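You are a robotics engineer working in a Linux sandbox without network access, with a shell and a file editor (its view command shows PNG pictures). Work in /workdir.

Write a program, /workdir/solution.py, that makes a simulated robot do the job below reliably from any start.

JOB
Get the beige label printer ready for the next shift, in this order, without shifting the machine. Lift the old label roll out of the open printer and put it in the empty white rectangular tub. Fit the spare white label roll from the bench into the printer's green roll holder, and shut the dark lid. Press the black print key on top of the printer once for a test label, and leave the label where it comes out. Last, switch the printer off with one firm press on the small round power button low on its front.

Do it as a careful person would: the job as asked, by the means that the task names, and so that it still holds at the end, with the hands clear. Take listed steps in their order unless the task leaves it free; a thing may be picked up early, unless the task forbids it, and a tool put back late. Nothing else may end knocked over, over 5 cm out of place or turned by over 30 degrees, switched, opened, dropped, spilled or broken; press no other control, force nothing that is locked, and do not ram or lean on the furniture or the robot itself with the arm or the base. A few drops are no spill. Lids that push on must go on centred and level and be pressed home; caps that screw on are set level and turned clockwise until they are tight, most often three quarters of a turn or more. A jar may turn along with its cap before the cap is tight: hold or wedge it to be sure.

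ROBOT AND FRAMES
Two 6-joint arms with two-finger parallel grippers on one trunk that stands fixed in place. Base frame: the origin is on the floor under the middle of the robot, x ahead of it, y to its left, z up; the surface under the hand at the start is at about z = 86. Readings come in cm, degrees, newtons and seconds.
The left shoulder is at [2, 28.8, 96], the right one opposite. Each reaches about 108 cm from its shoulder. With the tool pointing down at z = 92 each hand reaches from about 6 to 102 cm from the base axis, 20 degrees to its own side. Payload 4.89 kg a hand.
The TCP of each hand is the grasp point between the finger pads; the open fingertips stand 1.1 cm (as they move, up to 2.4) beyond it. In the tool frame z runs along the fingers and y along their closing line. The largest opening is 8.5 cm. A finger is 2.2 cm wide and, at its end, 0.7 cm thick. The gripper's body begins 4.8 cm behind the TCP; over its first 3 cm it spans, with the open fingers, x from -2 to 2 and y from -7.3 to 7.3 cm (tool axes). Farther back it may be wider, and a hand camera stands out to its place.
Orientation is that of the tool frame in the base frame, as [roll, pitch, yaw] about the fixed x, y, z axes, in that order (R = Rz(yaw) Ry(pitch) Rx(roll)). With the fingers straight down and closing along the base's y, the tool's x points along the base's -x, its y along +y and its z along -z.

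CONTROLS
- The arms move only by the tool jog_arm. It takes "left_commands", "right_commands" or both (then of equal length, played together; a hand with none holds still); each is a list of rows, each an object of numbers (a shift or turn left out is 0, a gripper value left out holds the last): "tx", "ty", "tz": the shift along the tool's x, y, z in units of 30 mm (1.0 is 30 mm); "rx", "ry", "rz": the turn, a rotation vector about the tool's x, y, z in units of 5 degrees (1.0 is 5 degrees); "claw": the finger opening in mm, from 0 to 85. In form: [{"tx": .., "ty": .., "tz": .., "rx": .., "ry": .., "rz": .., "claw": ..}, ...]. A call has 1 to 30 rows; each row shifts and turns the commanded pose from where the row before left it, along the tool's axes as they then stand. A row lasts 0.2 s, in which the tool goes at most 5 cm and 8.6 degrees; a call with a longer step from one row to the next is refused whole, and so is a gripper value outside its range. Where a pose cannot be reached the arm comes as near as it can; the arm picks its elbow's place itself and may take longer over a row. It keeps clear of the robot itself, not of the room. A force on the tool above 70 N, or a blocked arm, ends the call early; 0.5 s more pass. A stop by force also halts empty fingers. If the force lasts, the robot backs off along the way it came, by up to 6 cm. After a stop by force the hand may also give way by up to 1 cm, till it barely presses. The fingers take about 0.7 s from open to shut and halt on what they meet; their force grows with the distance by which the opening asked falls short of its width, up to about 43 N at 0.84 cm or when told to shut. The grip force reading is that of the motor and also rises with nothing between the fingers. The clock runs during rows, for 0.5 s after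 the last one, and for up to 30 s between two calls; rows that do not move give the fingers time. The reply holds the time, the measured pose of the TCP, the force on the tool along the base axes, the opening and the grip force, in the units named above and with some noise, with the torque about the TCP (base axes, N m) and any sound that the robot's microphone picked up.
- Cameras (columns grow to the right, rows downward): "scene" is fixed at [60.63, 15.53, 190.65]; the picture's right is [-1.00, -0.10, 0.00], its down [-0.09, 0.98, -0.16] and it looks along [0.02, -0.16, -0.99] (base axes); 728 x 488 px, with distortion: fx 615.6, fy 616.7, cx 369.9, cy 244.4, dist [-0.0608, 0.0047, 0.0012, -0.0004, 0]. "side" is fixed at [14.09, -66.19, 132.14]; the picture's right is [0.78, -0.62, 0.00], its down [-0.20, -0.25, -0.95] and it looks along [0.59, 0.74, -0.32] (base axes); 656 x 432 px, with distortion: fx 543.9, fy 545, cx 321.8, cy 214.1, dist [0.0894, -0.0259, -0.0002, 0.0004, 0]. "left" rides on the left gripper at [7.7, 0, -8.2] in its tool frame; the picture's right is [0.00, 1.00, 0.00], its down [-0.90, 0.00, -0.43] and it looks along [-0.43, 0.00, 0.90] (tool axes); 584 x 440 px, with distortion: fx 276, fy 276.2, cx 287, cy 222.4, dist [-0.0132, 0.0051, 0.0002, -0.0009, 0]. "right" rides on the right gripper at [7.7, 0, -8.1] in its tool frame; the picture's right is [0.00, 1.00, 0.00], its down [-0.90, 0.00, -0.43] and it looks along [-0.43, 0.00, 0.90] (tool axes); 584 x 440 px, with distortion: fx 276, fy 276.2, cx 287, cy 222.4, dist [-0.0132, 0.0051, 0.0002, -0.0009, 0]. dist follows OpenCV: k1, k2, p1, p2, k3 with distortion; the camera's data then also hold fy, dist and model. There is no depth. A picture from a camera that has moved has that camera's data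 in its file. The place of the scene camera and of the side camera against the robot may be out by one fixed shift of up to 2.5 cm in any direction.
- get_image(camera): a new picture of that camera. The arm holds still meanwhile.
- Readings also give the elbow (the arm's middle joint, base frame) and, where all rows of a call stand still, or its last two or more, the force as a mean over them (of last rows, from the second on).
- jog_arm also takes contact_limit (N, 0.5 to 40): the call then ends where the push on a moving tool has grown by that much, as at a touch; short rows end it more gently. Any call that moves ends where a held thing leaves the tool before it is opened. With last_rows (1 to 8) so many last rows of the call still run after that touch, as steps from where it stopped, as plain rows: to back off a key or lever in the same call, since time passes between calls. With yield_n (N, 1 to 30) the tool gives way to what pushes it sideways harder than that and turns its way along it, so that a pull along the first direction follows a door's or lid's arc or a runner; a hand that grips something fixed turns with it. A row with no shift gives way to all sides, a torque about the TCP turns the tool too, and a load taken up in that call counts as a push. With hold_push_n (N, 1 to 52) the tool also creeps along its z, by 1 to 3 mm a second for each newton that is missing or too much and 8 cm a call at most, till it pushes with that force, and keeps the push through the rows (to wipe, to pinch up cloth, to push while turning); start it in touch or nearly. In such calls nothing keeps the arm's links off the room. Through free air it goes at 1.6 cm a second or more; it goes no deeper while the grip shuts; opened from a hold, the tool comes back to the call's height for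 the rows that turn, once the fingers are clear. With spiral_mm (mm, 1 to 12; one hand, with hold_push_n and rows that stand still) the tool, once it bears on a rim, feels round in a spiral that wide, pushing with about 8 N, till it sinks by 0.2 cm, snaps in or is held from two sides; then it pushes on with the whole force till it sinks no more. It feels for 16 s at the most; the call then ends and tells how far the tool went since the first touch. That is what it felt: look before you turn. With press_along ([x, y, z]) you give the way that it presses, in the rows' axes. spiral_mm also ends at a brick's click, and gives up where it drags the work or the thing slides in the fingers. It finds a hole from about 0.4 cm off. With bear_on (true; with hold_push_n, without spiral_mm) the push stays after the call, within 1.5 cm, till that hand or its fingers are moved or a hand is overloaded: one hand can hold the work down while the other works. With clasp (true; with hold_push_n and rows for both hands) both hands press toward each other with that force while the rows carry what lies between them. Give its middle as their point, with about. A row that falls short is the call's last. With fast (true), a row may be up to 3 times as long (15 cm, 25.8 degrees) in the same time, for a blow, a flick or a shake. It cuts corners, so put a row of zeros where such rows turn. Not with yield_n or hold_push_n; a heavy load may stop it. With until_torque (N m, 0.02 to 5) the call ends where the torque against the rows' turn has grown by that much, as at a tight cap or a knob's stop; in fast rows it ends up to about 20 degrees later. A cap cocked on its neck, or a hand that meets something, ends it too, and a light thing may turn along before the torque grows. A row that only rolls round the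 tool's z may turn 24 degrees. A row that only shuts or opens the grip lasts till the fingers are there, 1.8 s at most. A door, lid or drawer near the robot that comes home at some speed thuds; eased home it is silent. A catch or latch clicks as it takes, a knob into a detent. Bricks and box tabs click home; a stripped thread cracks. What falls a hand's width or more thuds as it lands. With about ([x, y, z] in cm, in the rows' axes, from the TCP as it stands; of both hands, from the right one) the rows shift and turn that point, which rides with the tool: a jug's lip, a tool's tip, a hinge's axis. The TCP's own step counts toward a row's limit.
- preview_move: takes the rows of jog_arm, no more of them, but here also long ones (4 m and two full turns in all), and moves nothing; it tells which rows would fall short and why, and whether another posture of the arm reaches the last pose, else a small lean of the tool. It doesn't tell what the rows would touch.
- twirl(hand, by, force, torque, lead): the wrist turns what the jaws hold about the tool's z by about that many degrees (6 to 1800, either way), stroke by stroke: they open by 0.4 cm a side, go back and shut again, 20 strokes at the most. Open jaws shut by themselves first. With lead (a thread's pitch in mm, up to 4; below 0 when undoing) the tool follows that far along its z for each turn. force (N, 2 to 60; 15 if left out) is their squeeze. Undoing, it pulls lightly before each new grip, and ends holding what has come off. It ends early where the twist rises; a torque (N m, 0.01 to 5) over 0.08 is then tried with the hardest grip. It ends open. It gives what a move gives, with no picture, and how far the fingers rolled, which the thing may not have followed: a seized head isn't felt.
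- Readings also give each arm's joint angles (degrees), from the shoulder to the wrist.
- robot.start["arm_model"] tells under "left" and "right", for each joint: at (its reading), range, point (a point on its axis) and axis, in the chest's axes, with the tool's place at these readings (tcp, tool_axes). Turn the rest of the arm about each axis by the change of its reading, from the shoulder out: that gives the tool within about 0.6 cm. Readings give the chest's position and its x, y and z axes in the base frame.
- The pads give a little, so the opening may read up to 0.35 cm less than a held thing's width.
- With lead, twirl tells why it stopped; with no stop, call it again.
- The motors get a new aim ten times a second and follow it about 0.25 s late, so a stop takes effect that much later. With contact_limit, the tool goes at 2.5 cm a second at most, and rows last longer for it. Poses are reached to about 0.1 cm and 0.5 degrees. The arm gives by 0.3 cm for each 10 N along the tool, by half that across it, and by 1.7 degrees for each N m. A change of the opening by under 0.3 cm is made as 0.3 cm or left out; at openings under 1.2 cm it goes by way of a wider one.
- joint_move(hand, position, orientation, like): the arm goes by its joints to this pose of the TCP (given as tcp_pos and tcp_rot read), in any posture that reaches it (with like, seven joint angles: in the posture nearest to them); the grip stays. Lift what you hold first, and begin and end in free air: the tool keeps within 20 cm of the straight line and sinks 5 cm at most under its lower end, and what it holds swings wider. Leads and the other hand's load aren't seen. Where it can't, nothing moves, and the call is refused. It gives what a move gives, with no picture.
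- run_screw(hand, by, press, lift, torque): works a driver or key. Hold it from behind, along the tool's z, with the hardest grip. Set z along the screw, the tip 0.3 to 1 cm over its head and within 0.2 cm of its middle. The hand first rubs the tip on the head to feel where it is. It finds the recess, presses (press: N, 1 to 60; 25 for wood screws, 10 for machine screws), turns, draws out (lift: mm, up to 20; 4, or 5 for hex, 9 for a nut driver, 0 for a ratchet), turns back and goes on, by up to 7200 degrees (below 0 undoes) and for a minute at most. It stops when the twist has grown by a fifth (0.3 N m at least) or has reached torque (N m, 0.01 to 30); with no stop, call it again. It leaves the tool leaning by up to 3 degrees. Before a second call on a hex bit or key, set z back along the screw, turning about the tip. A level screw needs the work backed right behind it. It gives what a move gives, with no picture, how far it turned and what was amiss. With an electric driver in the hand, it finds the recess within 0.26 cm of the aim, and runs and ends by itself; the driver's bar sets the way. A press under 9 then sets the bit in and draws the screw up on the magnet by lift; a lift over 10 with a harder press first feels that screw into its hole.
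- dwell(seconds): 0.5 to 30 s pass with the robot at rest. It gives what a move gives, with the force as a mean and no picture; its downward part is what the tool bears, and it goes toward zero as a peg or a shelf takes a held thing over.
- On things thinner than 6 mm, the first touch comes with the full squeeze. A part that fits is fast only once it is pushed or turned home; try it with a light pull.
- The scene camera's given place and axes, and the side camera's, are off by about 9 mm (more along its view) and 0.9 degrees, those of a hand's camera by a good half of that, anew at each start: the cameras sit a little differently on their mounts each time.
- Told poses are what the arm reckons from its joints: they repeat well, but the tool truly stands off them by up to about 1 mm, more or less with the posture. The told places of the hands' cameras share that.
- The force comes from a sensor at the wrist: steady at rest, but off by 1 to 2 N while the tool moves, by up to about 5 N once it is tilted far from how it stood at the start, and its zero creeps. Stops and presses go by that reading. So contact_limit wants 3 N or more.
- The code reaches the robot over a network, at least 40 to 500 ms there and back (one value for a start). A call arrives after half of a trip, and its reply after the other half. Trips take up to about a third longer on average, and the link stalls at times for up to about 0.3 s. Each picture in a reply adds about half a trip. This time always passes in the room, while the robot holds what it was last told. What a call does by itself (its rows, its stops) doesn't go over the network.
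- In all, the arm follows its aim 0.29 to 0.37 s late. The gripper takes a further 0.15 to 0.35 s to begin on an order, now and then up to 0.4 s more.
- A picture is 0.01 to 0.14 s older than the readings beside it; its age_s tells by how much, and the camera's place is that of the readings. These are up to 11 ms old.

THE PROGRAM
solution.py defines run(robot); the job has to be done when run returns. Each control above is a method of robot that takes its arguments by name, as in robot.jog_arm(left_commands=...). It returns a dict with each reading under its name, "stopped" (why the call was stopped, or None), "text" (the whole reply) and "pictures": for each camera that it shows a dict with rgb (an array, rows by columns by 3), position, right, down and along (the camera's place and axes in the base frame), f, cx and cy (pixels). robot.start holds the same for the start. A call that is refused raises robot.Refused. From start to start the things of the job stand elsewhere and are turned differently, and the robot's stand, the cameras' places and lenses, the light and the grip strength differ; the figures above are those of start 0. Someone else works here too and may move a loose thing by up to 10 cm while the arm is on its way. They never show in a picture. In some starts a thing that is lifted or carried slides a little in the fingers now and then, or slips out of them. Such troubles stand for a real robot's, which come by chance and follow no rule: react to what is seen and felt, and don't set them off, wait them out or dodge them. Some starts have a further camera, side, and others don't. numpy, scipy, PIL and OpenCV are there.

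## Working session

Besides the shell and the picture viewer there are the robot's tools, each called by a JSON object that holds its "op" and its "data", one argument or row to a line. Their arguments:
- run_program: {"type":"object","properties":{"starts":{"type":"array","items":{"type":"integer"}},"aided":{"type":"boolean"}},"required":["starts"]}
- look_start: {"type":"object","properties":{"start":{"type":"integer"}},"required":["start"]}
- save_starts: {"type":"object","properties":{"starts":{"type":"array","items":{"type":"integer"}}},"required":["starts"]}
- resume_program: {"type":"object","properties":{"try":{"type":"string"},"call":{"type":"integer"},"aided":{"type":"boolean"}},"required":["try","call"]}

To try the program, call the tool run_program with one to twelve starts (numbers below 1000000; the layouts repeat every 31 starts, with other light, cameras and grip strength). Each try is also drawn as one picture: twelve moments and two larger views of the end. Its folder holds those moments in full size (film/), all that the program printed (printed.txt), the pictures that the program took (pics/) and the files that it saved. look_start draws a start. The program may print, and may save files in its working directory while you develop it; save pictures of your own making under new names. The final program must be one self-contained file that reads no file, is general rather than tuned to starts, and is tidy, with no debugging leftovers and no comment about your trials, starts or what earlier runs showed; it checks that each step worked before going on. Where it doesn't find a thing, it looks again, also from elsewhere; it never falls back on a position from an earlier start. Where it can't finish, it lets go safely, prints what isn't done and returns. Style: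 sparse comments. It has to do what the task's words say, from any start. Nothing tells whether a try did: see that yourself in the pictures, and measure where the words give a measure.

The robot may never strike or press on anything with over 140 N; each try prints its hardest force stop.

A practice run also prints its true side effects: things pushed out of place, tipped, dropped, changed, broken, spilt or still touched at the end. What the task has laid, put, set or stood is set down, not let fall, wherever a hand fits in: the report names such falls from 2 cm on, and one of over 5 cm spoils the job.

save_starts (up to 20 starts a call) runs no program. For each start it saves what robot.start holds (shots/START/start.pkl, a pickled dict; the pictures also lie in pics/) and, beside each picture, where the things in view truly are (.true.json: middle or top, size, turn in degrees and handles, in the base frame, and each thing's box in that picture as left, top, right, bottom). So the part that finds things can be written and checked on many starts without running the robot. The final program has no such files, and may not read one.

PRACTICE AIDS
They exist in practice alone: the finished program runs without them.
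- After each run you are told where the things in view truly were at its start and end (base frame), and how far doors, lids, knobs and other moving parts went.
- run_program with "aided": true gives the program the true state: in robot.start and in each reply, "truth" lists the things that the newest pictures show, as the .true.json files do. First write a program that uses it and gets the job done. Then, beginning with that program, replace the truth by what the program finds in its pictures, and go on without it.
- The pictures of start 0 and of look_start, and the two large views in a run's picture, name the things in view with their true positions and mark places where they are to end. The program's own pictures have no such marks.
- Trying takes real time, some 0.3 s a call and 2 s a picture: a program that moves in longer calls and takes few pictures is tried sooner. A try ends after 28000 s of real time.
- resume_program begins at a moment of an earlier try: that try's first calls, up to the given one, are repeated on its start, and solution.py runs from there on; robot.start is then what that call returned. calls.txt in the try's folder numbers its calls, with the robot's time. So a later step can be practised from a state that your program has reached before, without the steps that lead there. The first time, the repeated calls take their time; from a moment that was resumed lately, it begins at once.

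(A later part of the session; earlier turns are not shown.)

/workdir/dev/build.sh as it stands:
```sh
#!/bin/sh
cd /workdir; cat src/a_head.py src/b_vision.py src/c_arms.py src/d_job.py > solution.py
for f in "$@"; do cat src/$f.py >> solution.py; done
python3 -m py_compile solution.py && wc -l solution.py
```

```bash
cd /workdir && dev/build.sh && diff old/final_v4.py solution.py && echo same; wc -l solution.py; ls
```

```text
1143 solution.py
same
1143 solution.py
__pycache__
dev
old
pics
runs
shots
solution.py
src
start0
view
```

```bash
cd /workdir && cat dev/ends3.py; python3 dev/ends3.py '039_*' /tmp/e.png
```

```text
import sys, glob
from PIL import Image, ImageDraw
runs = sorted(glob.glob(f"runs/{sys.argv[1]}"))
W, H = 190, 170
im = Image.new("RGB", (3 * (2 * W + 10), 4 * H))
for i, r in enumerate(runs[:12]):
    ps = sorted(glob.glob(r + "/pics/*.png"), key=lambda f: int(f.split("/")[-1].split("_")[0]))
    for k, p in enumerate(ps[-2:]):
        t = Image.open(p).convert("RGB").crop((200, 5, 400, 184)).resize((W, H), Image.LANCZOS).rotate(180)
        if k == 0: ImageDraw.Draw(t).text((4, 4), r.split("/")[-1], fill=(255, 255, 0))
        im.paste(t, (i % 3 * (2 * W + 10) + k * W, i // 3 * H))
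im.save(sys.argv[2])
```

View /tmp/e.png

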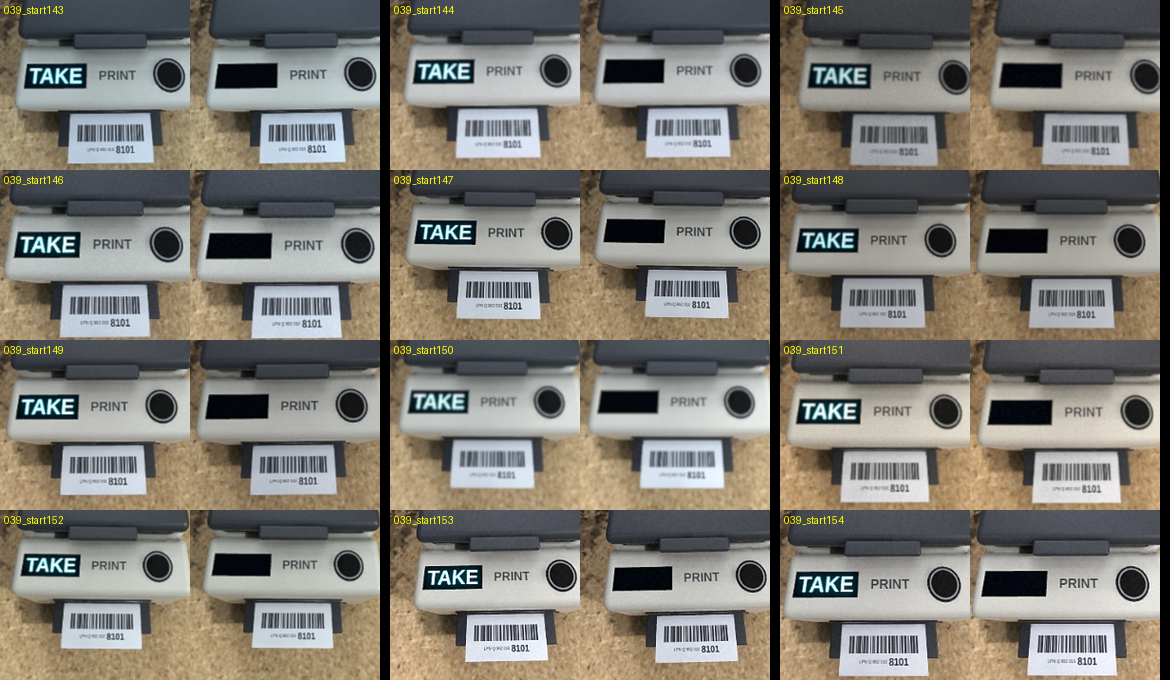

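```bash
cd /workdir && sed -n 1,420p solution.py
```

```text
"""Change a label printer's roll, shut its lid, print a test label and switch it off.

Lengths are in cm, angles in degrees, forces in N. The printer's frame lies on the bench
under the middle of the roll holder, with x toward the back of the machine and z up.
"""
import itertools
from collections import namedtuple
from contextlib import suppress

import cv2
import numpy as np
from numpy.linalg import norm
from scipy.ndimage import map_coordinates
from scipy.optimize import least_squares, minimize
from scipy.spatial.transform import Rotation

NOMINAL_BENCH_Z = 86.0
TRAVEL_HEIGHT, OVER_LID, HOVER = 18.7, 28.5, 6.0
HINT_SCORE, PRINTER_SCORE, TUB_SCORE, ROLL_SCORE = 0.02, 0.22, 0.3, 0.31
SEARCH_RADIUS = 20.0

ROLL_RADIUS, CORE_RADIUS, ROLL_WIDTH, LABEL_WIDTH = 3.6, 1.27, 6.2, 5.8
OPENINGS = {ROLL_WIDTH: 7.6, 2 * ROLL_RADIUS: 8.0}
TUB = np.array([(-5.0, -6.5, 0.0), (5.0, 6.5, 4.0)])
TUB_HOLLOW = np.array([(-4.4, -5.9, 0.3), (4.4, 5.9, 8.0)])

BODY = np.array([(-11.3, -6.5, 0.0), (7.9, 6.5, 9.0)])
BAY = np.array([(-6.7, -6.1, 2.0), (7.4, 6.1, 15.0)])
SIDE_PLATE = np.array([(-3.1, 3.2, 0.0), (3.1, 3.8, 5.55)])
PLATEN = np.array([(-6.7, -3.5, 7.5), (-5.7, 3.5, 8.45)])
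HOLDER = np.array([0.0, 0.0, 4.4])
PRINT_KEY = np.array([-9.2, -4.0, 8.85])
POWER_KEY = np.array([-11.25, -4.0, 2.5])
DISPLAY = np.array([-9.2, 3.9, 8.6])
SHELF = np.array([-12.3, 0.0, 5.3])
HINGE = np.array([8.0, 0.0, 9.0])
LID_LENGTH, LID_THICKNESS, LID_OPEN = 15.2, 1.2, 78.0

CAMERA = np.array([7.7, 0.0, -8.2])
CAMERA_AXES = Rotation.from_euler("zy", [90, -25.5], degrees=True).as_matrix()
UP = np.array([0.0, 0.0, 1.0])

Found = namedtuple("Found", "pose score")
Load = namedtuple("Load", "centre axes width")


class Trouble(Exception):
    """A step did not work."""


class Halt(Exception):
    """It is unsafe or useless to go on."""


class Slip(Trouble):
    """A roll has left the fingers."""


class OutOfReach(Trouble):
    """The other hand may do better."""


def turn(axes, degrees):
    return Rotation.from_euler(axes, degrees, degrees=True).as_matrix()


def unit(vectors):
    return vectors / (norm(vectors, axis=-1, keepdims=True) + 1e-9)


def apart(first, second):
    return norm(first[:2] - second[:2])


def place(pose, points):
    """Points of a thing at pose (x, y, z, yaw, ...) in the base frame."""
    return np.asarray(points, float) @ turn("z", pose[3]).T + pose[:3]


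def local(pose, points):
    return (points[..., :3] - pose[:3]) @ turn("z", pose[3])


def box_distance(points, low, high):
    """Distance from points to a box; negative inside it."""
    excess = np.maximum(low - points, points - high)
    return norm(np.maximum(excess, 0), axis=-1) + np.minimum(excess.max(-1), 0)


def rectangle(centre, half_x, half_y):
    corners = np.array([(-1, -1, 0), (1, -1, 0), (1, 1, 0), (-1, 1, 0)])
    return np.asarray(centre) + corners * (half_x, half_y, 0)


def circle(centre, radius, count=24):
    angles = np.linspace(0, 2 * np.pi, count, endpoint=False)
    return np.asarray(centre) + radius * np.c_[np.cos(angles), np.sin(angles), np.zeros(count)]


def box_corners(low, high):
    return np.array(list(itertools.product(*zip(low, high))))


def rims(roll, radius=ROLL_RADIUS):
    """Points round both ends of a roll, whose pose is its middle and its axis."""
    frame = Rotation.align_vectors([roll[3:]], [UP])[0].as_matrix()
    return roll[:3] + np.concatenate([circle(side * ROLL_WIDTH / 2 * UP, radius, 48) for side in (-1, 1)]) @ frame.T


# ---------------------------------------------------------------- pictures

class Camera:
    """A picture's geometry. `fix` shifts and turns the told mount along its own axes."""

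    def __init__(self, picture, fix=None):
        self.origin = np.array(picture["position"], float)
        axes = np.array([picture["right"], picture["down"], picture["along"]], float).T
        self.axes = Rotation.from_matrix(axes).as_matrix()
        if fix is not None:
            self.origin = self.origin + self.axes @ fix[:3]
            self.axes = self.axes @ Rotation.from_rotvec(fix[3:6], degrees=True).as_matrix()
        self.focal = np.array([picture["f"], picture.get("fy", picture["f"])], float)
        self.centre = np.array([picture["cx"], picture["cy"]], float)
        self.dist = np.array(picture.get("dist", np.zeros(5)), float)

    def _distort(self, xy):
        k1, k2, p1, p2, k3 = self.dist
        x, y = xy[..., 0], xy[..., 1]
        r = np.minimum(x * x + y * y, 4.0)
        gain = 1 + r * (k1 + r * (k2 + r * k3))
        return np.stack([x * gain + 2 * p1 * x * y + p2 * (r + 2 * x * x),
                         y * gain + 2 * p2 * x * y + p1 * (r + 2 * y * y)], -1)

    def project(self, points):
        rays = (np.asarray(points, float) - self.origin) @ self.axes
        xy = rays[..., :2] / np.maximum(rays[..., 2:], 0.01)
        return self._distort(np.clip(xy, -3, 3)) * self.focal + self.centre

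    def on_plane(self, pixels, z):
        seen = (np.asarray(pixels, float) - self.centre) / self.focal
        xy = seen
        for _ in range(4):
            xy = xy + seen - self._distort(xy)
        rays = np.c_[xy, np.ones(len(xy))] @ self.axes.T
        return self.origin + rays * ((z - self.origin[2]) / rays[:, 2:])

    def scale(self, point):
        """Pixels to the cm at a point."""
        return self.focal[0] / max((point - self.origin) @ self.axes[:, 2], 3.0)


def ramp(values, zero, one):
    return np.clip((values - zero) / (one - zero), 0, 1)


def colour_terms(rgb):
    red, green, blue = np.log(cv2.GaussianBlur(rgb.astype(np.float32), (0, 0), 0.7) + 8).transpose(2, 0, 1)
    return red, green, blue, red - blue, green - (red + blue) / 2


def bench_colour(rgb):
    """Warmth and green tinge of the wooden bench, which take out a camera's colour cast."""
    _, green, _, warmth, tinge = colour_terms(rgb)
    wood = (warmth > np.percentile(warmth, 80) - 0.17) & (green > np.median(green) - 0.4)
    return np.median(warmth[wood]), np.median(tinge[wood])


class View(Camera):
    """A picture with its colour maps and a mask of the pixels that show the room.

    A close view has an `aim`, and things are only searched for round that point.
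    """

    def __init__(self, picture, wood, fix=None, aim=None):
        super().__init__(picture, fix)
        self.aim = aim
        red, green, blue, warmth, tinge = colour_terms(picture["rgb"])
        warmth, tinge, light = warmth - wood[0], tinge - wood[1], green - np.percentile(green, 75)
        yellow = ramp(tinge - 0.114 * warmth, 0.012, 0.065) * ramp(warmth, -0.42, -0.28) * ramp(light, -1.9, -1.4)
        self.maps = {"white": ramp(np.abs(warmth + 0.42), 0.375, 0.075) * ramp(light, -1.3, -0.9),
                     "paper": blue - ramp(warmth, -0.44, 0.0) * 0.6,
                     "cool": ramp(warmth, -0.1, -0.44),
                     "yellow": yellow,
                     "dark": -np.logaddexp(red, np.percentile(red, 75) - 0.3) / 0.6,
                     "dim": -np.exp(red) / 255,
                     "cyan": ramp(green - red, 0.15, 0.65)}
        self.free = np.ones(yellow.shape, np.uint8)
        self._blurred = {}

    def hide(self, points):
        hull = cv2.convexHull(self.project(points).round().astype(np.int32))
        cv2.fillConvexPoly(self.free, hull, 0)

    def shows(self, pixels):
        return map_coordinates(self.free, [pixels[..., 1], pixels[..., 0]], order=0) > 0

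    def read(self, name, pixels, blur=0.0):
        key = name, round(blur * 2) / 2
        if key not in self._blurred:
            self._blurred[key] = cv2.GaussianBlur(self.maps[name], (0, 0), key[1]) if key[1] else self.maps[name]
        return map_coordinates(self._blurred[key], [pixels[..., 1], pixels[..., 0]], order=1, mode="nearest")

    def patch(self, name, pose, centre, half_x, half_y, pitch=0.1):
        """A level rectangle of a thing, seen square on."""
        x, y = np.meshgrid(np.arange(-half_x, half_x, pitch), np.arange(-half_y, half_y, pitch), indexing="ij")
        return self.read(name, self.project(place(pose, np.stack([x, y, 0 * x], -1) + centre)))


# ---------------------------------------------------------------- outlines of the things
# An outline is a list of (colour map, pixels, outward normals); the map is high on the inner side.

def border(name, pixels, count):
    hull = cv2.convexHull(pixels.astype(np.float32))[:, 0].astype(float)
    sides = np.roll(hull, -1, axis=0) - hull
    lengths = norm(sides, axis=1) + 1e-9
    ends = np.cumsum(lengths)
    along = (np.arange(count) + 0.5) / count * ends[-1]
    i = np.searchsorted(ends, along)
    tangents = sides[i] / lengths[i, None]
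    points = hull[i] + tangents * (along - ends[i] + lengths[i])[:, None]
    return name, points, np.c_[tangents[:, 1], -tangents[:, 0]]


def curve(name, pixels, inside):
    tangents = np.gradient(pixels, axis=0)
    normals = np.c_[tangents[:, 1], -tangents[:, 0]] / (norm(tangents, axis=1)[:, None] + 1e-9)
    return name, pixels, normals * np.sign(np.sum(normals * (pixels - inside)))


def printer_outline(view, pose):
    shelf = border("dark", view.project(place(pose, rectangle(SHELF, 1.2, 3.75))), 24)
    return [border("dark", view.project(place(pose, circle(PRINT_KEY - 0.15 * UP, 1.11))), 32),
            border("dark", view.project(place(pose, rectangle(DISPLAY, 0.8, 2.1))), 48), shelf]


def tub_outline(view, pose):
    return [border("white", view.project(place(pose, box_corners(*TUB))), 120)]


def contrasts(view, outline, pose, reach):
    """For each edge, the contrast across it at its samples; nan where the picture does not show them."""
    span = max(reach * view.scale(pose[:3]), 1.0)
    result = []
    for name, pixels, normals in outline(view, pose):
        across = pixels + np.multiply.outer([-span, span], normals)
        inner, outer = view.read(name, across, (span - 1) / 2)
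        result.append(np.where(view.shows(across).all(0), np.minimum(inner - outer, 1.0), np.nan))
    return result


def fit(views, outline, pose, steps, reaches):
    """Slides an outline onto the pictures along the rows of `steps` (changes of pose worth about 1 cm)."""
    pose, steps = np.array(pose, float), np.asarray(steps, float)

    def cost(x, start, reach):
        values = np.concatenate([edge for view in views for edge in contrasts(view, outline, start + x @ steps, reach)])
        shown = np.isfinite(values)
        return -values[shown].sum() / max(shown.sum(), 0.35 * len(values))

    for reach in reaches:
        simplex = np.r_[np.zeros((1, len(steps))), reach * np.eye(len(steps))]
        best = minimize(cost, simplex[0], (pose, reach), "Nelder-Mead",
                        options={"initial_simplex": simplex, "xatol": reach / 12, "fatol": 1.0})
        pose = pose + best.x @ steps
    return Found(pose, -best.fun)


def plan_peaks(view, name, z, patterns, count, fill=1):
    """Best places (x, y, yaw) of patterns of weighted rectangles in a plan of the bench at height z."""
    pitch = 0.3
    x, y = np.meshgrid(np.arange(30, 115, pitch), np.arange(-70, 60, pitch), indexing="ij")
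    pixels = view.project(np.stack([x, y, np.full_like(x, z)], -1))
    shown = view.shows(pixels)
    plan = view.read(name, pixels).astype(np.float32)
    plan[~shown] = np.median(plan[shown]) if shown.any() else 0
    plan = cv2.morphologyEx(plan, cv2.MORPH_CLOSE, np.ones((fill, fill), np.uint8))
    best, yaws = np.full(plan.shape, -np.inf, np.float32), np.zeros(plan.shape)
    u, v = np.mgrid[-36:37, -36:37] * pitch
    for yaw, parts in patterns:
        c, s = np.cos(np.radians(yaw)), np.sin(np.radians(yaw))
        kernel = np.zeros(u.shape, np.float32)
        for weight, (mid_x, mid_y), (half_x, half_y) in parts:
            part = (np.abs(c * u + s * v - mid_x) < half_x) & (np.abs(c * v - s * u - mid_y) < half_y)
            kernel += weight * part / part.sum()
        response = cv2.filter2D(plan, -1, kernel)
        yaws[response > best] = yaw
        best = np.maximum(best, response)
    peaks = (best == cv2.dilate(best, np.ones((13, 13), np.uint8))) & shown
    if view.aim is not None:
        peaks &= np.hypot(x - view.aim[0], y - view.aim[1]) < SEARCH_RADIUS
    order = np.argsort(-best[peaks])[:count]
    return np.c_[x[peaks], y[peaks], yaws[peaks]][order]


# ---------------------------------------------------------------- finding the things
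# Each finder lists what it found, best first; it tries the `likely` poses besides its own search.

def on_bench(yaw_step):
    return np.diag([1.0, 1.0, 0.0, yaw_step])[[0, 1, 3]]


def ranked(found):
    return sorted(found, key=lambda f: -f.score)


def fit_printer(view, pose):
    steps = on_bench(10.0)
    steps[2, :2] = np.radians(10.0) * turn("z", pose[3])[:2, 1] * -DISPLAY[0]
    pose = fit([view], printer_outline, pose, steps, (0.45, 0.25, 0.1)).pose
    key, display, shelf = contrasts(view, printer_outline, pose, 0.15)
    if not np.isfinite(np.r_[key, display]).all():
        return Found(pose, 0.0)
    second = np.nanmax([np.percentile(key, 35), np.percentile(shelf, 35)])
    return Found(pose, min(np.percentile(display, 35), second))


def find_printer(view, bench_z, likely):
    key, display, panel = (0, -4), (0, 3.9), (0, 0)
    parts = [(1, key, (0.8, 0.8)), (-0.7, key, (1.8, 1.9)), (1.5, display, (0.8, 2.1)),
             (-1.3, display, (1.6, 2.5)), (-0.5, panel, (1.6, 1.5))]
    patterns = [(yaw, parts) for yaw in range(-60, 61, 6)]
    peaks = [peak for fill in (1, 5) for peak in plan_peaks(view, "dark", bench_z + DISPLAY[2], patterns, 6, fill)]
    parts = [(1, display, (0.6, 1.8)), (-1, display, (2.0, 2.6))]
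    peaks += list(plan_peaks(view, "cyan", bench_z + DISPLAY[2], [(yaw, parts) for yaw, _ in patterns], 3))
    poses = [np.r_[place(np.array([x, y, bench_z, yaw]), [-DISPLAY[0], 0, 0]), yaw] for x, y, yaw in peaks]
    return ranked(fit_printer(view, pose) for pose in poses + likely)


def darker_than_panel(view, printer, centre, half_x, half_y, percentile):
    panel = np.median(view.patch("dark", printer, (DISPLAY[0], -0.5, DISPLAY[2]), 1.2, 1.5))
    return np.percentile(view.patch("dark", printer, centre, half_x, half_y), percentile) - panel


def lid_covers_bay(view, printer):
    return darker_than_panel(view, printer, (-1.5, 0, HINGE[2] + LID_THICKNESS), 3, 3, 30) > 0.08


def label_is_out(view, printer):
    return darker_than_panel(view, printer, SHELF + 0.5 * UP, 0.7, 2.2, 40) < 0.55


def display_is_lit(view, printer):
    return darker_than_panel(view, printer, DISPLAY, 0.55, 1.7, 10) < 0.6


def fit_tub(view, pose):
    pose = fit([view], tub_outline, pose, on_bench(9.0), (0.5, 0.2)).pose
    rim = contrasts(view, tub_outline, pose, 0.3)[0]
    return Found(pose, np.nanpercentile(rim, 20) if np.isfinite(rim).mean() > 0.6 else 0.0)


def find_tub(view, bench_z, likely):
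    parts = [(2, (0, 0), TUB[1, :2]), (-2, (0, 0), TUB[1, :2] + 2.2)]
    patterns = [(yaw, parts) for yaw in range(0, 180, 12)]
    found = [fit_tub(view, pose) for pose in likely]
    for x, y, yaw in plan_peaks(view, "white", bench_z + TUB[1, 2] * 0.6, patterns, 6):
        starts = [fit([view], tub_outline, [x, y, bench_z, yaw + extra], on_bench(9.0), (1.2,))
                  for extra in (0, 45, 90, 135)]
        found.append(fit_tub(view, ranked(starts)[0].pose))
    return ranked(found)


def roll_evidence(view, rolls, reach):
    """Weighted sum of the contrasts at a roll's edges, and of the weights, for many poses (middle, axis) at once."""
    centres, axes = rolls[:, None, :3], rolls[:, None, 3:]
    eye = view.origin - centres
    offset = np.sum(eye * axes, -1)
    toward = unit(eye - offset[..., None] * axes)
    aside, distance = np.cross(axes, toward), np.sum(eye * toward, -1)
    limit = np.arccos(ROLL_RADIUS / np.maximum(distance, ROLL_RADIUS))
    side_seen = ramp((distance - ROLL_RADIUS) / norm(eye, axis=-1), 0.0, 0.5)
    face_seen = ramp((np.abs(offset) - ROLL_WIDTH / 2) / norm(eye, axis=-1), 0.1, 0.45)
    scale = view.scale(np.median(rolls[:, :3], axis=0))
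    reach = max(reach, 1 / scale)

    def pixels(along, angle, radius):
        along, angle = np.broadcast_arrays(along, angle)
        ring = np.cos(angle)[..., None] * toward + np.sin(angle)[..., None] * aside
        return view.project(centres + along[..., None] * axes + radius * ring)

    sides, spread = np.tile([-1.0, 1.0], 12), np.linspace(-0.88, 0.88, 24)
    round_face, face = np.linspace(0, 2 * np.pi, 24, endpoint=False), np.sign(offset) * ROLL_WIDTH / 2
    label = pixels(sides * (LABEL_WIDTH / 2 - reach), spread * limit, ROLL_RADIUS)
    margin = pixels(sides * (LABEL_WIDTH / 2 + min(reach, 0.12)), spread * limit, ROLL_RADIUS)
    flanks = [pixels(spread * LABEL_WIDTH / 2, sides * limit, ROLL_RADIUS + r) for r in (-reach, reach)]
    edges = [("paper", side_seen / 2, label, pixels(sides * (LABEL_WIDTH / 2 + reach), spread * limit, ROLL_RADIUS)),
             ("cool", side_seen / 2, label, margin), ("yellow", side_seen, margin, label),
             ("paper", side_seen, *flanks),
             ("yellow", face_seen * 0.7, *(pixels(face, round_face, ROLL_RADIUS + r) for r in (-reach, reach))),
             ("yellow", face_seen * 0.8, *(pixels(face, round_face, CORE_RADIUS + r) for r in (reach, -reach)))]
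    total = weights = 0.0
    for name, weight, inner, outer in edges:
        contrast = view.read(name, inner, (reach * scale - 1) / 2) - view.read(name, outer, (reach * scale - 1) / 2)
        shown = view.shows(inner) & view.shows(outer)
        total = total + np.mean(weight * shown * np.clip(contrast, -0.3, 0.8), axis=1)
        weights = weights + weight[:, 0] * np.maximum(shown.mean(1), 0.7)
    return total, weights


def fit_roll(views, rolls, freedom, reaches):
    """Breeds the best pose from rough ones; `freedom` scales the random steps."""
    random = np.random.default_rng(0)
    for i, reach in enumerate(reaches):
        parents, rolls = len(rolls), np.resize(rolls, (max(len(rolls), 400), 6))
        rolls[parents:] += random.normal(size=rolls[parents:].shape) * freedom * reach * 0.87 ** i
        rolls[:, 3:] = unit(rolls[:, 3:])
        total, weights = np.sum([roll_evidence(view, rolls, reach) for view in views], axis=0)
        scores = total / np.maximum(weights, 1e-6)
        rolls = rolls[np.argsort(-scores)[:max(48 >> i // 2, 4)]]
    return Found(rolls[0], scores.max())


def find_rolls(views, bench_z, likely):
    """With one view only, a roll is taken to rest on the bench."""
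    random = np.random.default_rng(0)
    spots = [] if views[0].aim is None else [(np.r_[views[0].aim[:2], bench_z + 6], views[0])]
    for view, (name, half) in itertools.product(views, (("white", 2.6), ("yellow", 3.6))):
        patterns = [(0, [(1, (0, 0), (half, half)), (-1, (0, 0), (half + 2.4, half + 2.4))])]
        for peak in plan_peaks(view, name, bench_z + 6, patterns, 5 // len(views)):
            if all(apart(peak, spot) > 2.5 for spot, _ in spots):
```

{"op": "run_program", "data": {
  "starts": [155,156,157,158,159,160,161,162,163,164,165,166]
}}

```text
start 155: the program ran to its end; ended at 253 s after 151 calls; force stops 0; side effects: none; picture: runs/050_start155/film.png
truly, at the start (base frame, cm): label roll middle [84.7, 10.0, 90.4], turned -90.0 degrees; sorting tub top [71.6, -26.7, 86.2], turned -12.0 degrees; label roll middle [67.3, 26.0, 89.5], turned -90.0 degrees; printer lid middle [91.7, 10.0, 102.6], turned to 78.0 degrees (shut 0.0, open 105.0); print key middle [75.5, 6.0, 94.7], slid to -0.0 (shut 0.0, open 0.2); printer power key middle [73.5, 6.0, 88.5], slid to -0.0 (shut 0.0, open 0.2); label printer middle [82.2, 10.0, 90.7], turned -90.0 degrees
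truly, at the end (base frame, cm): label roll middle [71.7, -26.7, 89.9], turned -102.0 degrees; sorting tub top [71.6, -26.7, 86.2], turned -12.0 degrees; label roll middle [84.8, 10.0, 90.3], turned -90.0 degrees; printer lid middle [85.1, 10.0, 95.6], turned to -0.0 degrees (shut 0.0, open 105.0); print key middle [75.5, 6.0, 94.7], slid to -0.0 (shut 0.0, open 0.2); printer power key middle [73.5, 6.0, 88.5], slid to -0.0 (shut 0.0, open 0.2); label printer middle [82.2, 10.0, 90.7], turned -90.0 degrees; sponge middle [45.0, -52.0, 87.6]
truly, parts that move: printer lid turns from 0 (shut) to 105 (open) degrees: 78 at the start, -0 to 78 on the way, -0 at the end; print key slides from 0 (shut) to 2 (open) mm: -0 at the start, -0 to -0 on the way, -0 at the end; printer power key slides from 0 (shut) to 2 (open) mm: -0 at the start, -0 to -0 on the way, -0 at the end; spray bottle trigger turns from 0 (shut) to 20 (open) degrees: -0 at the start, -0 to -0 on the way, -0 at the end; power strip switch turns from -12 (shut) to 12 (open) degrees: 12 at the start, 12 to 12 on the way, 12 at the end; top left drawer slides from 0 (shut) to 420 (open) mm: 0 at the start, 0 to 0 on the way, 0 at the end; second left drawer slides from 0 (shut) to 420 (open) mm: 0 at the start, 0 to 0 on the way, 0 at the end
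The printer is ready and switched off.

start 156: the program ran to its end; ended at 260 s after 144 calls; force stops 0; side effects: none; picture: runs/050_start156/film.png
truly, at the start (base frame, cm): label roll middle [79.7, 15.0, 90.4], turned -90.0 degrees; sorting tub top [57.6, -10.1, 86.2], turned 176.0 degrees; label roll middle [62.3, 31.0, 89.5], turned -90.0 degrees; printer lid middle [86.7, 15.0, 102.6], turned to 78.0 degrees (shut 0.0, open 105.0); print key middle [70.5, 11.0, 94.7], slid to -0.0 (shut 0.0, open 0.2); printer power key middle [68.5, 11.0, 88.5], slid to -0.0 (shut 0.0, open 0.2); label printer middle [77.2, 15.0, 90.7], turned -90.0 degrees; sorting tub middle [57.6, -10.1, 88.0], turned 176.0 degrees
truly, at the end (base frame, cm): label roll middle [58.2, -10.2, 89.9], turned -94.0 degrees; sorting tub top [57.6, -10.1, 86.2], turned 176.0 degrees; label roll middle [79.7, 14.8, 90.3], turned -90.0 degrees; printer lid middle [80.1, 15.0, 95.6], turned to -0.0 degrees (shut 0.0, open 105.0); print key middle [70.5, 11.0, 94.7], slid to -0.0 (shut 0.0, open 0.2); printer power key middle [68.5, 11.0, 88.5], slid to -0.0 (shut 0.0, open 0.2); label printer middle [77.2, 15.0, 90.7], turned -90.0 degrees; sponge middle [40.0, -47.0, 87.6]; bagged spoon middle [68.4, -55.0, 86.7], turned -70.0 degrees
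truly, parts that move: printer lid turns from 0 (shut) to 105 (open) degrees: 78 at the start, -0 to 78 on the way, -0 at the end; print key slides from 0 (shut) to 2 (open) mm: -0 at the start, -0 to -0 on the way, -0 at the end; printer power key slides from 0 (shut) to 2 (open) mm: -0 at the start, -0 to -0 on the way, -0 at the end; power strip switch turns from -12 (shut) to 12 (open) degrees: 12 at the start, 12 to 12 on the way, 12 at the end; top left drawer slides from 0 (shut) to 420 (open) mm: 0 at the start, 0 to 0 on the way, 0 at the end; second left drawer slides from 0 (shut) to 420 (open) mm: 0 at the start, 0 to 0 on the way, 0 at the end
The printer is ready and switched off.

start 157: the program ran to its end; ended at 348 s after 202 calls; force stops 0; side effects: none; picture: runs/050_start157/film.png
truly, at the start (base frame, cm): label roll middle [84.7, 10.0, 90.4], turned -90.0 degrees; sorting tub top [63.9, -21.3, 86.2], turned -177.0 degrees; label roll middle [67.3, 26.0, 89.5], turned -90.0 degrees; printer lid middle [91.7, 10.0, 102.6], turned to 78.0 degrees (shut 0.0, open 105.0); print key middle [75.5, 6.0, 94.7], slid to -0.0 (shut 0.0, open 0.2); printer power key middle [73.5, 6.0, 88.5], slid to -0.0 (shut 0.0, open 0.2); label printer middle [82.2, 10.0, 90.7], turned -90.0 degrees
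truly, at the end (base frame, cm): label roll middle [64.0, -21.2, 89.9], turned -87.0 degrees; sorting tub top [63.9, -21.3, 86.2], turned -177.0 degrees; label roll middle [85.2, 10.0, 90.4], turned -90.0 degrees; printer lid middle [85.1, 10.0, 95.6], turned to -0.0 degrees (shut 0.0, open 105.0); print key middle [75.5, 6.0, 94.7], slid to -0.0 (shut 0.0, open 0.2); printer power key middle [73.5, 6.0, 88.5], slid to -0.0 (shut 0.0, open 0.2); label printer middle [82.2, 10.0, 90.7], turned -90.0 degrees; sponge middle [45.0, -52.0, 87.6]
truly, parts that move: printer lid turns from 0 (shut) to 105 (open) degrees: 78 at the start, -0 to 78 on the way, -0 at the end; print key slides from 0 (shut) to 2 (open) mm: -0 at the start, -0 to -0 on the way, -0 at the end; printer power key slides from 0 (shut) to 2 (open) mm: -0 at the start, -0 to -0 on the way, -0 at the end; power strip switch turns from -12 (shut) to 12 (open) degrees: 12 at the start, 12 to 12 on the way, 12 at the end; spray bottle trigger turns from 0 (shut) to 20 (open) degrees: -0 at the start, -0 to -0 on the way, -0 at the end; top left drawer slides from 0 (shut) to 420 (open) mm: 0 at the start, 0 to 0 on the way, 0 at the end; second left drawer slides from 0 (shut) to 420 (open) mm: 0 at the start, 0 to 0 on the way, 0 at the end
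Trouble: the roll slipped out of the fingers.
Trouble: the roll slipped out of the fingers.
The printer is ready and switched off.

start 158: the program ran to its end; ended at 281 s after 144 calls; force stops 0; side effects: none; picture: runs/050_start158/film.png
truly, at the start (base frame, cm): label roll middle [79.7, 5.0, 90.4], turned -90.0 degrees; sorting tub top [75.4, -34.8, 86.2], turned 3.0 degrees; label roll middle [62.3, 21.0, 89.5], turned -90.0 degrees; printer lid middle [86.7, 5.0, 102.6], turned to 78.0 degrees (shut 0.0, open 105.0); print key middle [70.5, 1.0, 94.7], slid to -0.0 (shut 0.0, open 0.2); printer power key middle [68.5, 1.0, 88.5], slid to -0.0 (shut 0.0, open 0.2); label printer middle [77.2, 5.0, 90.7], turned -90.0 degrees
truly, at the end (base frame, cm): label roll middle [75.0, -34.9, 89.9], turned -87.0 degrees; sorting tub top [75.4, -34.8, 86.2], turned 3.0 degrees; label roll middle [79.8, 4.9, 90.3], turned -90.0 degrees; printer lid middle [80.1, 5.0, 95.6], turned to -0.0 degrees (shut 0.0, open 105.0); print key middle [70.5, 1.0, 94.7], slid to -0.0 (shut 0.0, open 0.2); printer power key middle [68.5, 1.0, 88.5], slid to -0.0 (shut 0.0, open 0.2); label printer middle [77.2, 5.0, 90.7], turned -90.0 degrees; sponge middle [40.0, -57.0, 87.6]
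truly, parts that move: printer lid turns from 0 (shut) to 105 (open) degrees: 78 at the start, -0 to 78 on the way, -0 at the end; print key slides from 0 (shut) to 2 (open) mm: -0 at the start, -0 to -0 on the way, -0 at the end; printer power key slides from 0 (shut) to 2 (open) mm: -0 at the start, -0 to -0 on the way, -0 at the end; spray bottle trigger turns from 0 (shut) to 20 (open) degrees: -0 at the start, -0 to -0 on the way, -0 at the end; power strip switch turns from -12 (shut) to 12 (open) degrees: 12 at the start, 12 to 12 on the way, 12 at the end
The printer is ready and switched off.

start 159: the program ran to its end; ended at 274 s after 150 calls; force stops 0; side effects: none; picture: runs/050_start159/film.png
truly, at the start (base frame, cm): label roll middle [84.7, 15.0, 90.4], turned -90.0 degrees; sorting tub top [74.4, -11.4, 86.2], turned 85.0 degrees; label roll middle [67.3, 31.0, 89.5], turned -90.0 degrees; printer lid middle [91.7, 15.0, 102.6], turned to 78.0 degrees (shut 0.0, open 105.0); print key middle [75.5, 11.0, 94.7], slid to -0.0 (shut 0.0, open 0.2); printer power key middle [73.5, 11.0, 88.5], slid to -0.0 (shut 0.0, open 0.2); label printer middle [82.2, 15.0, 90.7], turned -90.0 degrees
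truly, at the end (base frame, cm): label roll middle [73.5, -11.3, 90.0], turned -96.0 degrees; sorting tub top [74.4, -11.4, 86.2], turned 85.0 degrees; label roll middle [84.8, 14.9, 90.3], turned -89.0 degrees; printer lid middle [85.1, 15.0, 95.6], turned to -0.0 degrees (shut 0.0, open 105.0); print key middle [75.5, 11.0, 94.7], slid to -0.0 (shut 0.0, open 0.2); printer power key middle [73.5, 11.0, 88.5], slid to -0.0 (shut 0.0, open 0.2); label printer middle [82.2, 15.0, 90.7], turned -90.0 degrees; sponge middle [45.0, -47.0, 87.6]
truly, parts that move: printer lid turns from 0 (shut) to 105 (open) degrees: 78 at the start, -0 to 78 on the way, -0 at the end; print key slides from 0 (shut) to 2 (open) mm: -0 at the start, -0 to -0 on the way, -0 at the end; printer power key slides from 0 (shut) to 2 (open) mm: -0 at the start, -0 to -0 on the way, -0 at the end; spray bottle trigger turns from 0 (shut) to 20 (open) degrees: -0 at the start, -0 to -0 on the way, -0 at the end; power strip switch turns from -12 (shut) to 12 (open) degrees: 12 at the start, 12 to 12 on the way, 12 at the end; second left drawer slides from 0 (shut) to 420 (open) mm: 0 at the start, 0 to 0 on the way, 0 at the end
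The printer is ready and switched off.

start 160: the program ran to its end; ended at 286 s after 145 calls; force stops 0; side effects: none; picture: runs/050_start160/film.png
truly, at the start (base frame, cm): label roll middle [79.7, 10.0, 90.4], turned -90.0 degrees; sorting tub top [64.5, -10.4, 86.2], turned 102.0 degrees; label roll middle [62.3, 26.0, 89.5], turned -90.0 degrees; printer lid middle [86.7, 10.0, 102.6], turned to 78.0 degrees (shut 0.0, open 105.0); print key middle [70.5, 6.0, 94.7], slid to -0.0 (shut 0.0, open 0.2); printer power key middle [68.5, 6.0, 88.5], slid to -0.0 (shut 0.0, open 0.2); label printer middle [77.2, 10.0, 90.7], turned -90.0 degrees; sorting tub middle [64.5, -10.4, 88.0], turned 102.0 degrees
truly, at the end (base frame, cm): label roll middle [63.5, -10.5, 90.0], turned -78.0 degrees; sorting tub top [64.5, -10.4, 86.2], turned 102.0 degrees; label roll middle [79.8, 9.9, 90.4], turned -90.0 degrees; printer lid middle [80.1, 10.0, 95.6], turned to -0.0 degrees (shut 0.0, open 105.0); print key middle [70.5, 6.0, 94.7], slid to -0.0 (shut 0.0, open 0.2); printer power key middle [68.5, 6.0, 88.5], slid to -0.0 (shut 0.0, open 0.2); label printer middle [77.2, 10.0, 90.7], turned -90.0 degrees; sponge middle [40.0, -52.0, 87.6]
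truly, parts that move: printer lid turns from 0 (shut) to 105 (open) degrees: 78 at the start, -0 to 78 on the way, -0 at the end; print key slides from 0 (shut) to 2 (open) mm: -0 at the start, -0 to -0 on the way, -0 at the end; printer power key slides from 0 (shut) to 2 (open) mm: -0 at the start, -0 to -0 on the way, -0 at the end; power strip switch turns from -12 (shut) to 12 (open) degrees: 12 at the start, 12 to 12 on the way, 12 at the end; top left drawer slides from 0 (shut) to 420 (open) mm: 0 at the start, 0 to 0 on the way, 0 at the end; spray bottle trigger turns from 0 (shut) to 20 (open) degrees: -0 at the start, -0 to -0 on the way, -0 at the end; second left drawer slides from 0 (shut) to 420 (open) mm: 0 at the start, 0 to 0 on the way, 0 at the end
The printer is ready and switched off.

start 161: the program ran to its end; ended at 274 s after 144 calls; force stops 0; side effects: none; picture: runs/050_start161/film.png
truly, at the start (base frame, cm): label roll middle [79.7, 5.0, 90.4], turned -90.0 degrees; sorting tub top [62.2, -26.5, 86.2], turned 10.0 degrees; label roll middle [62.3, 21.0, 89.5], turned -90.0 degrees; printer lid middle [86.7, 5.0, 102.6], turned to 78.0 degrees (shut 0.0, open 105.0); print key middle [70.5, 1.0, 94.7], slid to -0.0 (shut 0.0, open 0.2); printer power key middle [68.5, 1.0, 88.5], slid to -0.0 (shut 0.0, open 0.2); label printer middle [77.2, 5.0, 90.7], turned -90.0 degrees; sorting tub middle [62.2, -26.5, 88.0], turned 10.0 degrees
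truly, at the end (base frame, cm): label roll middle [61.2, -26.7, 90.0], turned -80.0 degrees; sorting tub top [62.2, -26.5, 86.2], turned 10.0 degrees; label roll middle [79.7, 5.1, 90.4], turned -90.0 degrees; printer lid middle [80.1, 5.0, 95.6], turned to -0.0 degrees (shut 0.0, open 105.0); print key middle [70.5, 1.0, 94.7], slid to -0.0 (shut 0.0, open 0.2); printer power key middle [68.5, 1.0, 88.5], slid to -0.0 (shut 0.0, open 0.2); label printer middle [77.2, 5.0, 90.7], turned -90.0 degrees; sponge middle [40.0, -57.0, 87.6]; sorting tub middle [62.2, -26.5, 88.0], turned 10.0 degrees
truly, parts that move: printer lid turns from 0 (shut) to 105 (open) degrees: 78 at the start, -0 to 78 on the way, -0 at the end; print key slides from 0 (shut) to 2 (open) mm: -0 at the start, -0 to -0 on the way, -0 at the end; printer power key slides from 0 (shut) to 2 (open) mm: -0 at the start, -0 to -0 on the way, -0 at the end; spray bottle trigger turns from 0 (shut) to 20 (open) degrees: -0 at the start, -0 to -0 on the way, -0 at the end; power strip switch turns from -12 (shut) to 12 (open) degrees: 12 at the start, 12 to 12 on the way, 12 at the end; top left drawer slides from 0 (shut) to 420 (open) mm: 0 at the start, 0 to 0 on the way, 0 at the end; second left drawer slides from 0 (shut) to 420 (open) mm: 0 at the start, 0 to 0 on the way, 0 at the end
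The printer is ready and switched off.

start 162: the program ran to its end; ended at 323 s after 188 calls; force stops 0; side effects: none; picture: runs/050_start162/film.png
truly, at the start (base frame, cm): label roll middle [84.7, 10.0, 90.4], turned -90.0 degrees; sorting tub top [71.5, -18.5, 86.2], turned -146.0 degrees; label roll middle [67.3, 26.0, 89.5], turned -90.0 degrees; printer lid middle [91.7, 10.0, 102.6], turned to 78.0 degrees (shut 0.0, open 105.0); print key middle [75.5, 6.0, 94.7], slid to -0.0 (shut 0.0, open 0.2); printer power key middle [73.5, 6.0, 88.5], slid to -0.0 (shut 0.0, open 0.2); label printer middle [82.2, 10.0, 90.7], turned -90.0 degrees
truly, at the end (base frame, cm): label roll middle [71.3, -18.1, 89.9], turned -146.0 degrees; sorting tub top [71.5, -18.5, 86.2], turned -146.0 degrees; label roll middle [84.7, 10.0, 90.3], turned -90.0 degrees; printer lid middle [85.1, 10.0, 95.6], turned to -0.0 degrees (shut 0.0, open 105.0); print key middle [75.5, 6.0, 94.7], slid to -0.0 (shut 0.0, open 0.2); printer power key middle [73.5, 6.0, 88.5], slid to -0.0 (shut 0.0, open 0.2); label printer middle [82.2, 10.0, 90.7], turned -90.0 degrees; sponge middle [45.0, -52.0, 87.6]
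truly, parts that move: printer lid turns from 0 (shut) to 105 (open) degrees: 78 at the start, -0 to 78 on the way, -0 at the end; print key slides from 0 (shut) to 2 (open) mm: -0 at the start, -0 to -0 on the way, -0 at the end; printer power key slides from 0 (shut) to 2 (open) mm: -0 at the start, -0 to -0 on the way, -0 at the end; spray bottle trigger turns from 0 (shut) to 20 (open) degrees: -0 at the start, -0 to -0 on the way, -0 at the end; power strip switch turns from -12 (shut) to 12 (open) degrees: 12 at the start, 12 to 12 on the way, 12 at the end
Trouble: the roll slipped out of the fingers.
The printer is ready and switched off.

start 163: the program ran to its end; ended at 249 s after 146 calls; force stops 0; side effects: none; picture: runs/050_start163/film.png
truly, at the start (base frame, cm): label roll middle [79.7, 10.0, 90.4], turned -90.0 degrees; sorting tub top [57.6, -30.3, 86.2], turned -48.0 degrees; label roll middle [62.3, 26.0, 89.5], turned -90.0 degrees; printer lid middle [86.7, 10.0, 102.6], turned to 78.0 degrees (shut 0.0, open 105.0); print key middle [70.5, 6.0, 94.7], slid to -0.0 (shut 0.0, open 0.2); printer power key middle [68.5, 6.0, 88.5], slid to -0.0 (shut 0.0, open 0.2); label printer middle [77.2, 10.0, 90.7], turned -90.0 degrees
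truly, at the end (base frame, cm): label roll middle [56.7, -31.0, 90.0], turned -48.0 degrees; label roll middle [79.7, 9.9, 90.3], turned -90.0 degrees; printer lid middle [80.1, 10.0, 95.6], turned to -0.0 degrees (shut 0.0, open 105.0); print key middle [70.5, 6.0, 94.7], slid to -0.0 (shut 0.0, open 0.2); printer power key middle [68.5, 6.0, 88.5], slid to -0.0 (shut 0.0, open 0.2); label printer middle [77.2, 10.0, 90.7], turned -90.0 degrees; sponge middle [40.0, -52.0, 87.6]; sorting tub middle [57.6, -30.3, 88.0], turned -48.0 degrees
truly, parts that move: printer lid turns from 0 (shut) to 105 (open) degrees: 78 at the start, -0 to 78 on the way, -0 at the end; print key slides from 0 (shut) to 2 (open) mm: -0 at the start, -0 to -0 on the way, -0 at the end; printer power key slides from 0 (shut) to 2 (open) mm: -0 at the start, -0 to -0 on the way, -0 at the end; power strip switch turns from -12 (shut) to 12 (open) degrees: 12 at the start, 12 to 12 on the way, 12 at the end; top left drawer slides from 0 (shut) to 420 (open) mm: 0 at the start, 0 to 0 on the way, 0 at the end; spray bottle trigger turns from 0 (shut) to 20 (open) degrees: -0 at the start, -0 to -0 on the way, -0 at the end; second left drawer slides from 0 (shut) to 420 (open) mm: 0 at the start, 0 to 0 on the way, 0 at the end
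The printer is ready and switched off.

start 164: the program ran to its end; ended at 246 s after 144 calls; force stops 0; side effects: none; picture: runs/050_start164/film.png
truly, at the start (base frame, cm): label roll middle [79.7, 15.0, 90.4], turned -90.0 degrees; sorting tub top [64.3, -12.9, 86.2], turned 54.0 degrees; label roll middle [62.3, 31.0, 89.5], turned -90.0 degrees; printer lid middle [86.7, 15.0, 102.6], turned to 78.0 degrees (shut 0.0, open 105.0); print key middle [70.5, 11.0, 94.7], slid to -0.0 (shut 0.0, open 0.2); printer power key middle [68.5, 11.0, 88.5], slid to -0.0 (shut 0.0, open 0.2); label printer middle [77.2, 15.0, 90.7], turned -90.0 degrees
truly, at the end (base frame, cm): label roll middle [64.7, -12.4, 89.9], turned -36.0 degrees; sorting tub top [64.3, -12.9, 86.2], turned 54.0 degrees; label roll middle [79.7, 15.0, 90.3], turned -90.0 degrees; printer lid middle [80.1, 15.0, 95.6], turned to -0.0 degrees (shut 0.0, open 105.0); print key middle [70.5, 11.0, 94.7], slid to -0.0 (shut 0.0, open 0.2); printer power key middle [68.5, 11.0, 88.5], slid to -0.0 (shut 0.0, open 0.2); label printer middle [77.2, 15.0, 90.7], turned -90.0 degrees; sponge middle [40.0, -47.0, 87.6]; bagged spoon middle [68.5, -54.9, 86.7], turned -70.0 degrees
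truly, parts that move: printer lid turns from 0 (shut) to 105 (open) degrees: 78 at the start, -0 to 78 on the way, -0 at the end; print key slides from 0 (shut) to 2 (open) mm: -0 at the start, -0 to -0 on the way, -0 at the end; printer power key slides from 0 (shut) to 2 (open) mm: -0 at the start, -0 to -0 on the way, -0 at the end; spray bottle trigger turns from 0 (shut) to 20 (open) degrees: -0 at the start, -0 to -0 on the way, -0 at the end; power strip switch turns from -12 (shut) to 12 (open) degrees: 12 at the start, 12 to 12 on the way, 12 at the end; second left drawer slides from 0 (shut) to 420 (open) mm: 0 at the start, 0 to 0 on the way, 0 at the end
The printer is ready and switched off.

start 165: the program ran to its end; ended at 256 s after 151 calls; force stops 0; side effects: none; picture: runs/050_start165/film.png
truly, at the start (base frame, cm): label roll middle [84.7, 10.0, 90.4], turned -90.0 degrees; sorting tub top [69.4, -15.0, 86.2], turned -42.0 degrees; label roll middle [67.3, 26.0, 89.5], turned -90.0 degrees; printer lid middle [91.7, 10.0, 102.6], turned to 78.0 degrees (shut 0.0, open 105.0); print key middle [75.5, 6.0, 94.7], slid to -0.0 (shut 0.0, open 0.2); printer power key middle [73.5, 6.0, 88.5], slid to -0.0 (shut 0.0, open 0.2); label printer middle [82.2, 10.0, 90.7], turned -90.0 degrees
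truly, at the end (base frame, cm): label roll middle [69.5, -14.9, 89.9], turned -42.0 degrees; label roll middle [84.7, 9.9, 90.3], turned -90.0 degrees; printer lid middle [85.1, 10.0, 95.6], turned to -0.0 degrees (shut 0.0, open 105.0); print key middle [75.5, 6.0, 94.7], slid to -0.0 (shut 0.0, open 0.2); printer power key middle [73.5, 6.0, 88.5], slid to -0.0 (shut 0.0, open 0.2); label printer middle [82.2, 10.0, 90.7], turned -90.0 degrees; sponge middle [45.0, -52.0, 87.6]
truly, parts that move: printer lid turns from 0 (shut) to 105 (open) degrees: 78 at the start, -0 to 78 on the way, -0 at the end; print key slides from 0 (shut) to 2 (open) mm: -0 at the start, -0 to -0 on the way, -0 at the end; printer power key slides from 0 (shut) to 2 (open) mm: -0 at the start, -0 to -0 on the way, -0 at the end; power strip switch turns from -12 (shut) to 12 (open) degrees: 12 at the start, 12 to 12 on the way, 12 at the end
The printer is ready and switched off.

start 166: the program ran to its end; ended at 249 s after 145 calls; force stops 0; side effects: none; picture: runs/050_start166/film.png
truly, at the start (base frame, cm): label roll middle [79.7, 15.0, 90.4], turned -90.0 degrees; sorting tub top [66.5, -8.9, 86.2], turned 100.0 degrees; label roll middle [62.3, 31.0, 89.5], turned -90.0 degrees; printer lid middle [86.7, 15.0, 102.6], turned to 78.0 degrees (shut 0.0, open 105.0); print key middle [70.5, 11.0, 94.7], slid to -0.0 (shut 0.0, open 0.2); printer power key middle [68.5, 11.0, 88.5], slid to -0.0 (shut 0.0, open 0.2); label printer middle [77.2, 15.0, 90.7], turned -90.0 degrees
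truly, at the end (base frame, cm): label roll middle [67.7, -8.7, 90.0], turned -81.0 degrees; sorting tub top [66.5, -8.9, 86.2], turned 99.0 degrees; label roll middle [79.8, 14.9, 90.3], turned -90.0 degrees; printer lid middle [80.1, 15.0, 95.6], turned to -0.0 degrees (shut 0.0, open 105.0); print key middle [70.5, 11.0, 94.7], slid to -0.0 (shut 0.0, open 0.2); printer power key middle [68.5, 11.0, 88.5], slid to -0.0 (shut 0.0, open 0.2); label printer middle [77.2, 15.0, 90.7], turned -90.0 degrees; sponge middle [40.0, -47.0, 87.6]; bagged spoon middle [68.5, -54.9, 86.7], turned -70.0 degrees
truly, parts that move: printer lid turns from 0 (shut) to 105 (open) degrees: 78 at the start, -0 to 78 on the way, -0 at the end; print key slides from 0 (shut) to 2 (open) mm: -0 at the start, -0 to -0 on the way, -0 at the end; printer power key slides from 0 (shut) to 2 (open) mm: -0 at the start, -0 to -0 on the way, -0 at the end; spray bottle trigger turns from 0 (shut) to 20 (open) degrees: -0 at the start, -0 to -0 on the way, -0 at the end; power strip switch turns from -12 (shut) to 12 (open) degrees: 12 at the start, 12 to 12 on the way, 12 at the end
The printer is ready and switched off.
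```

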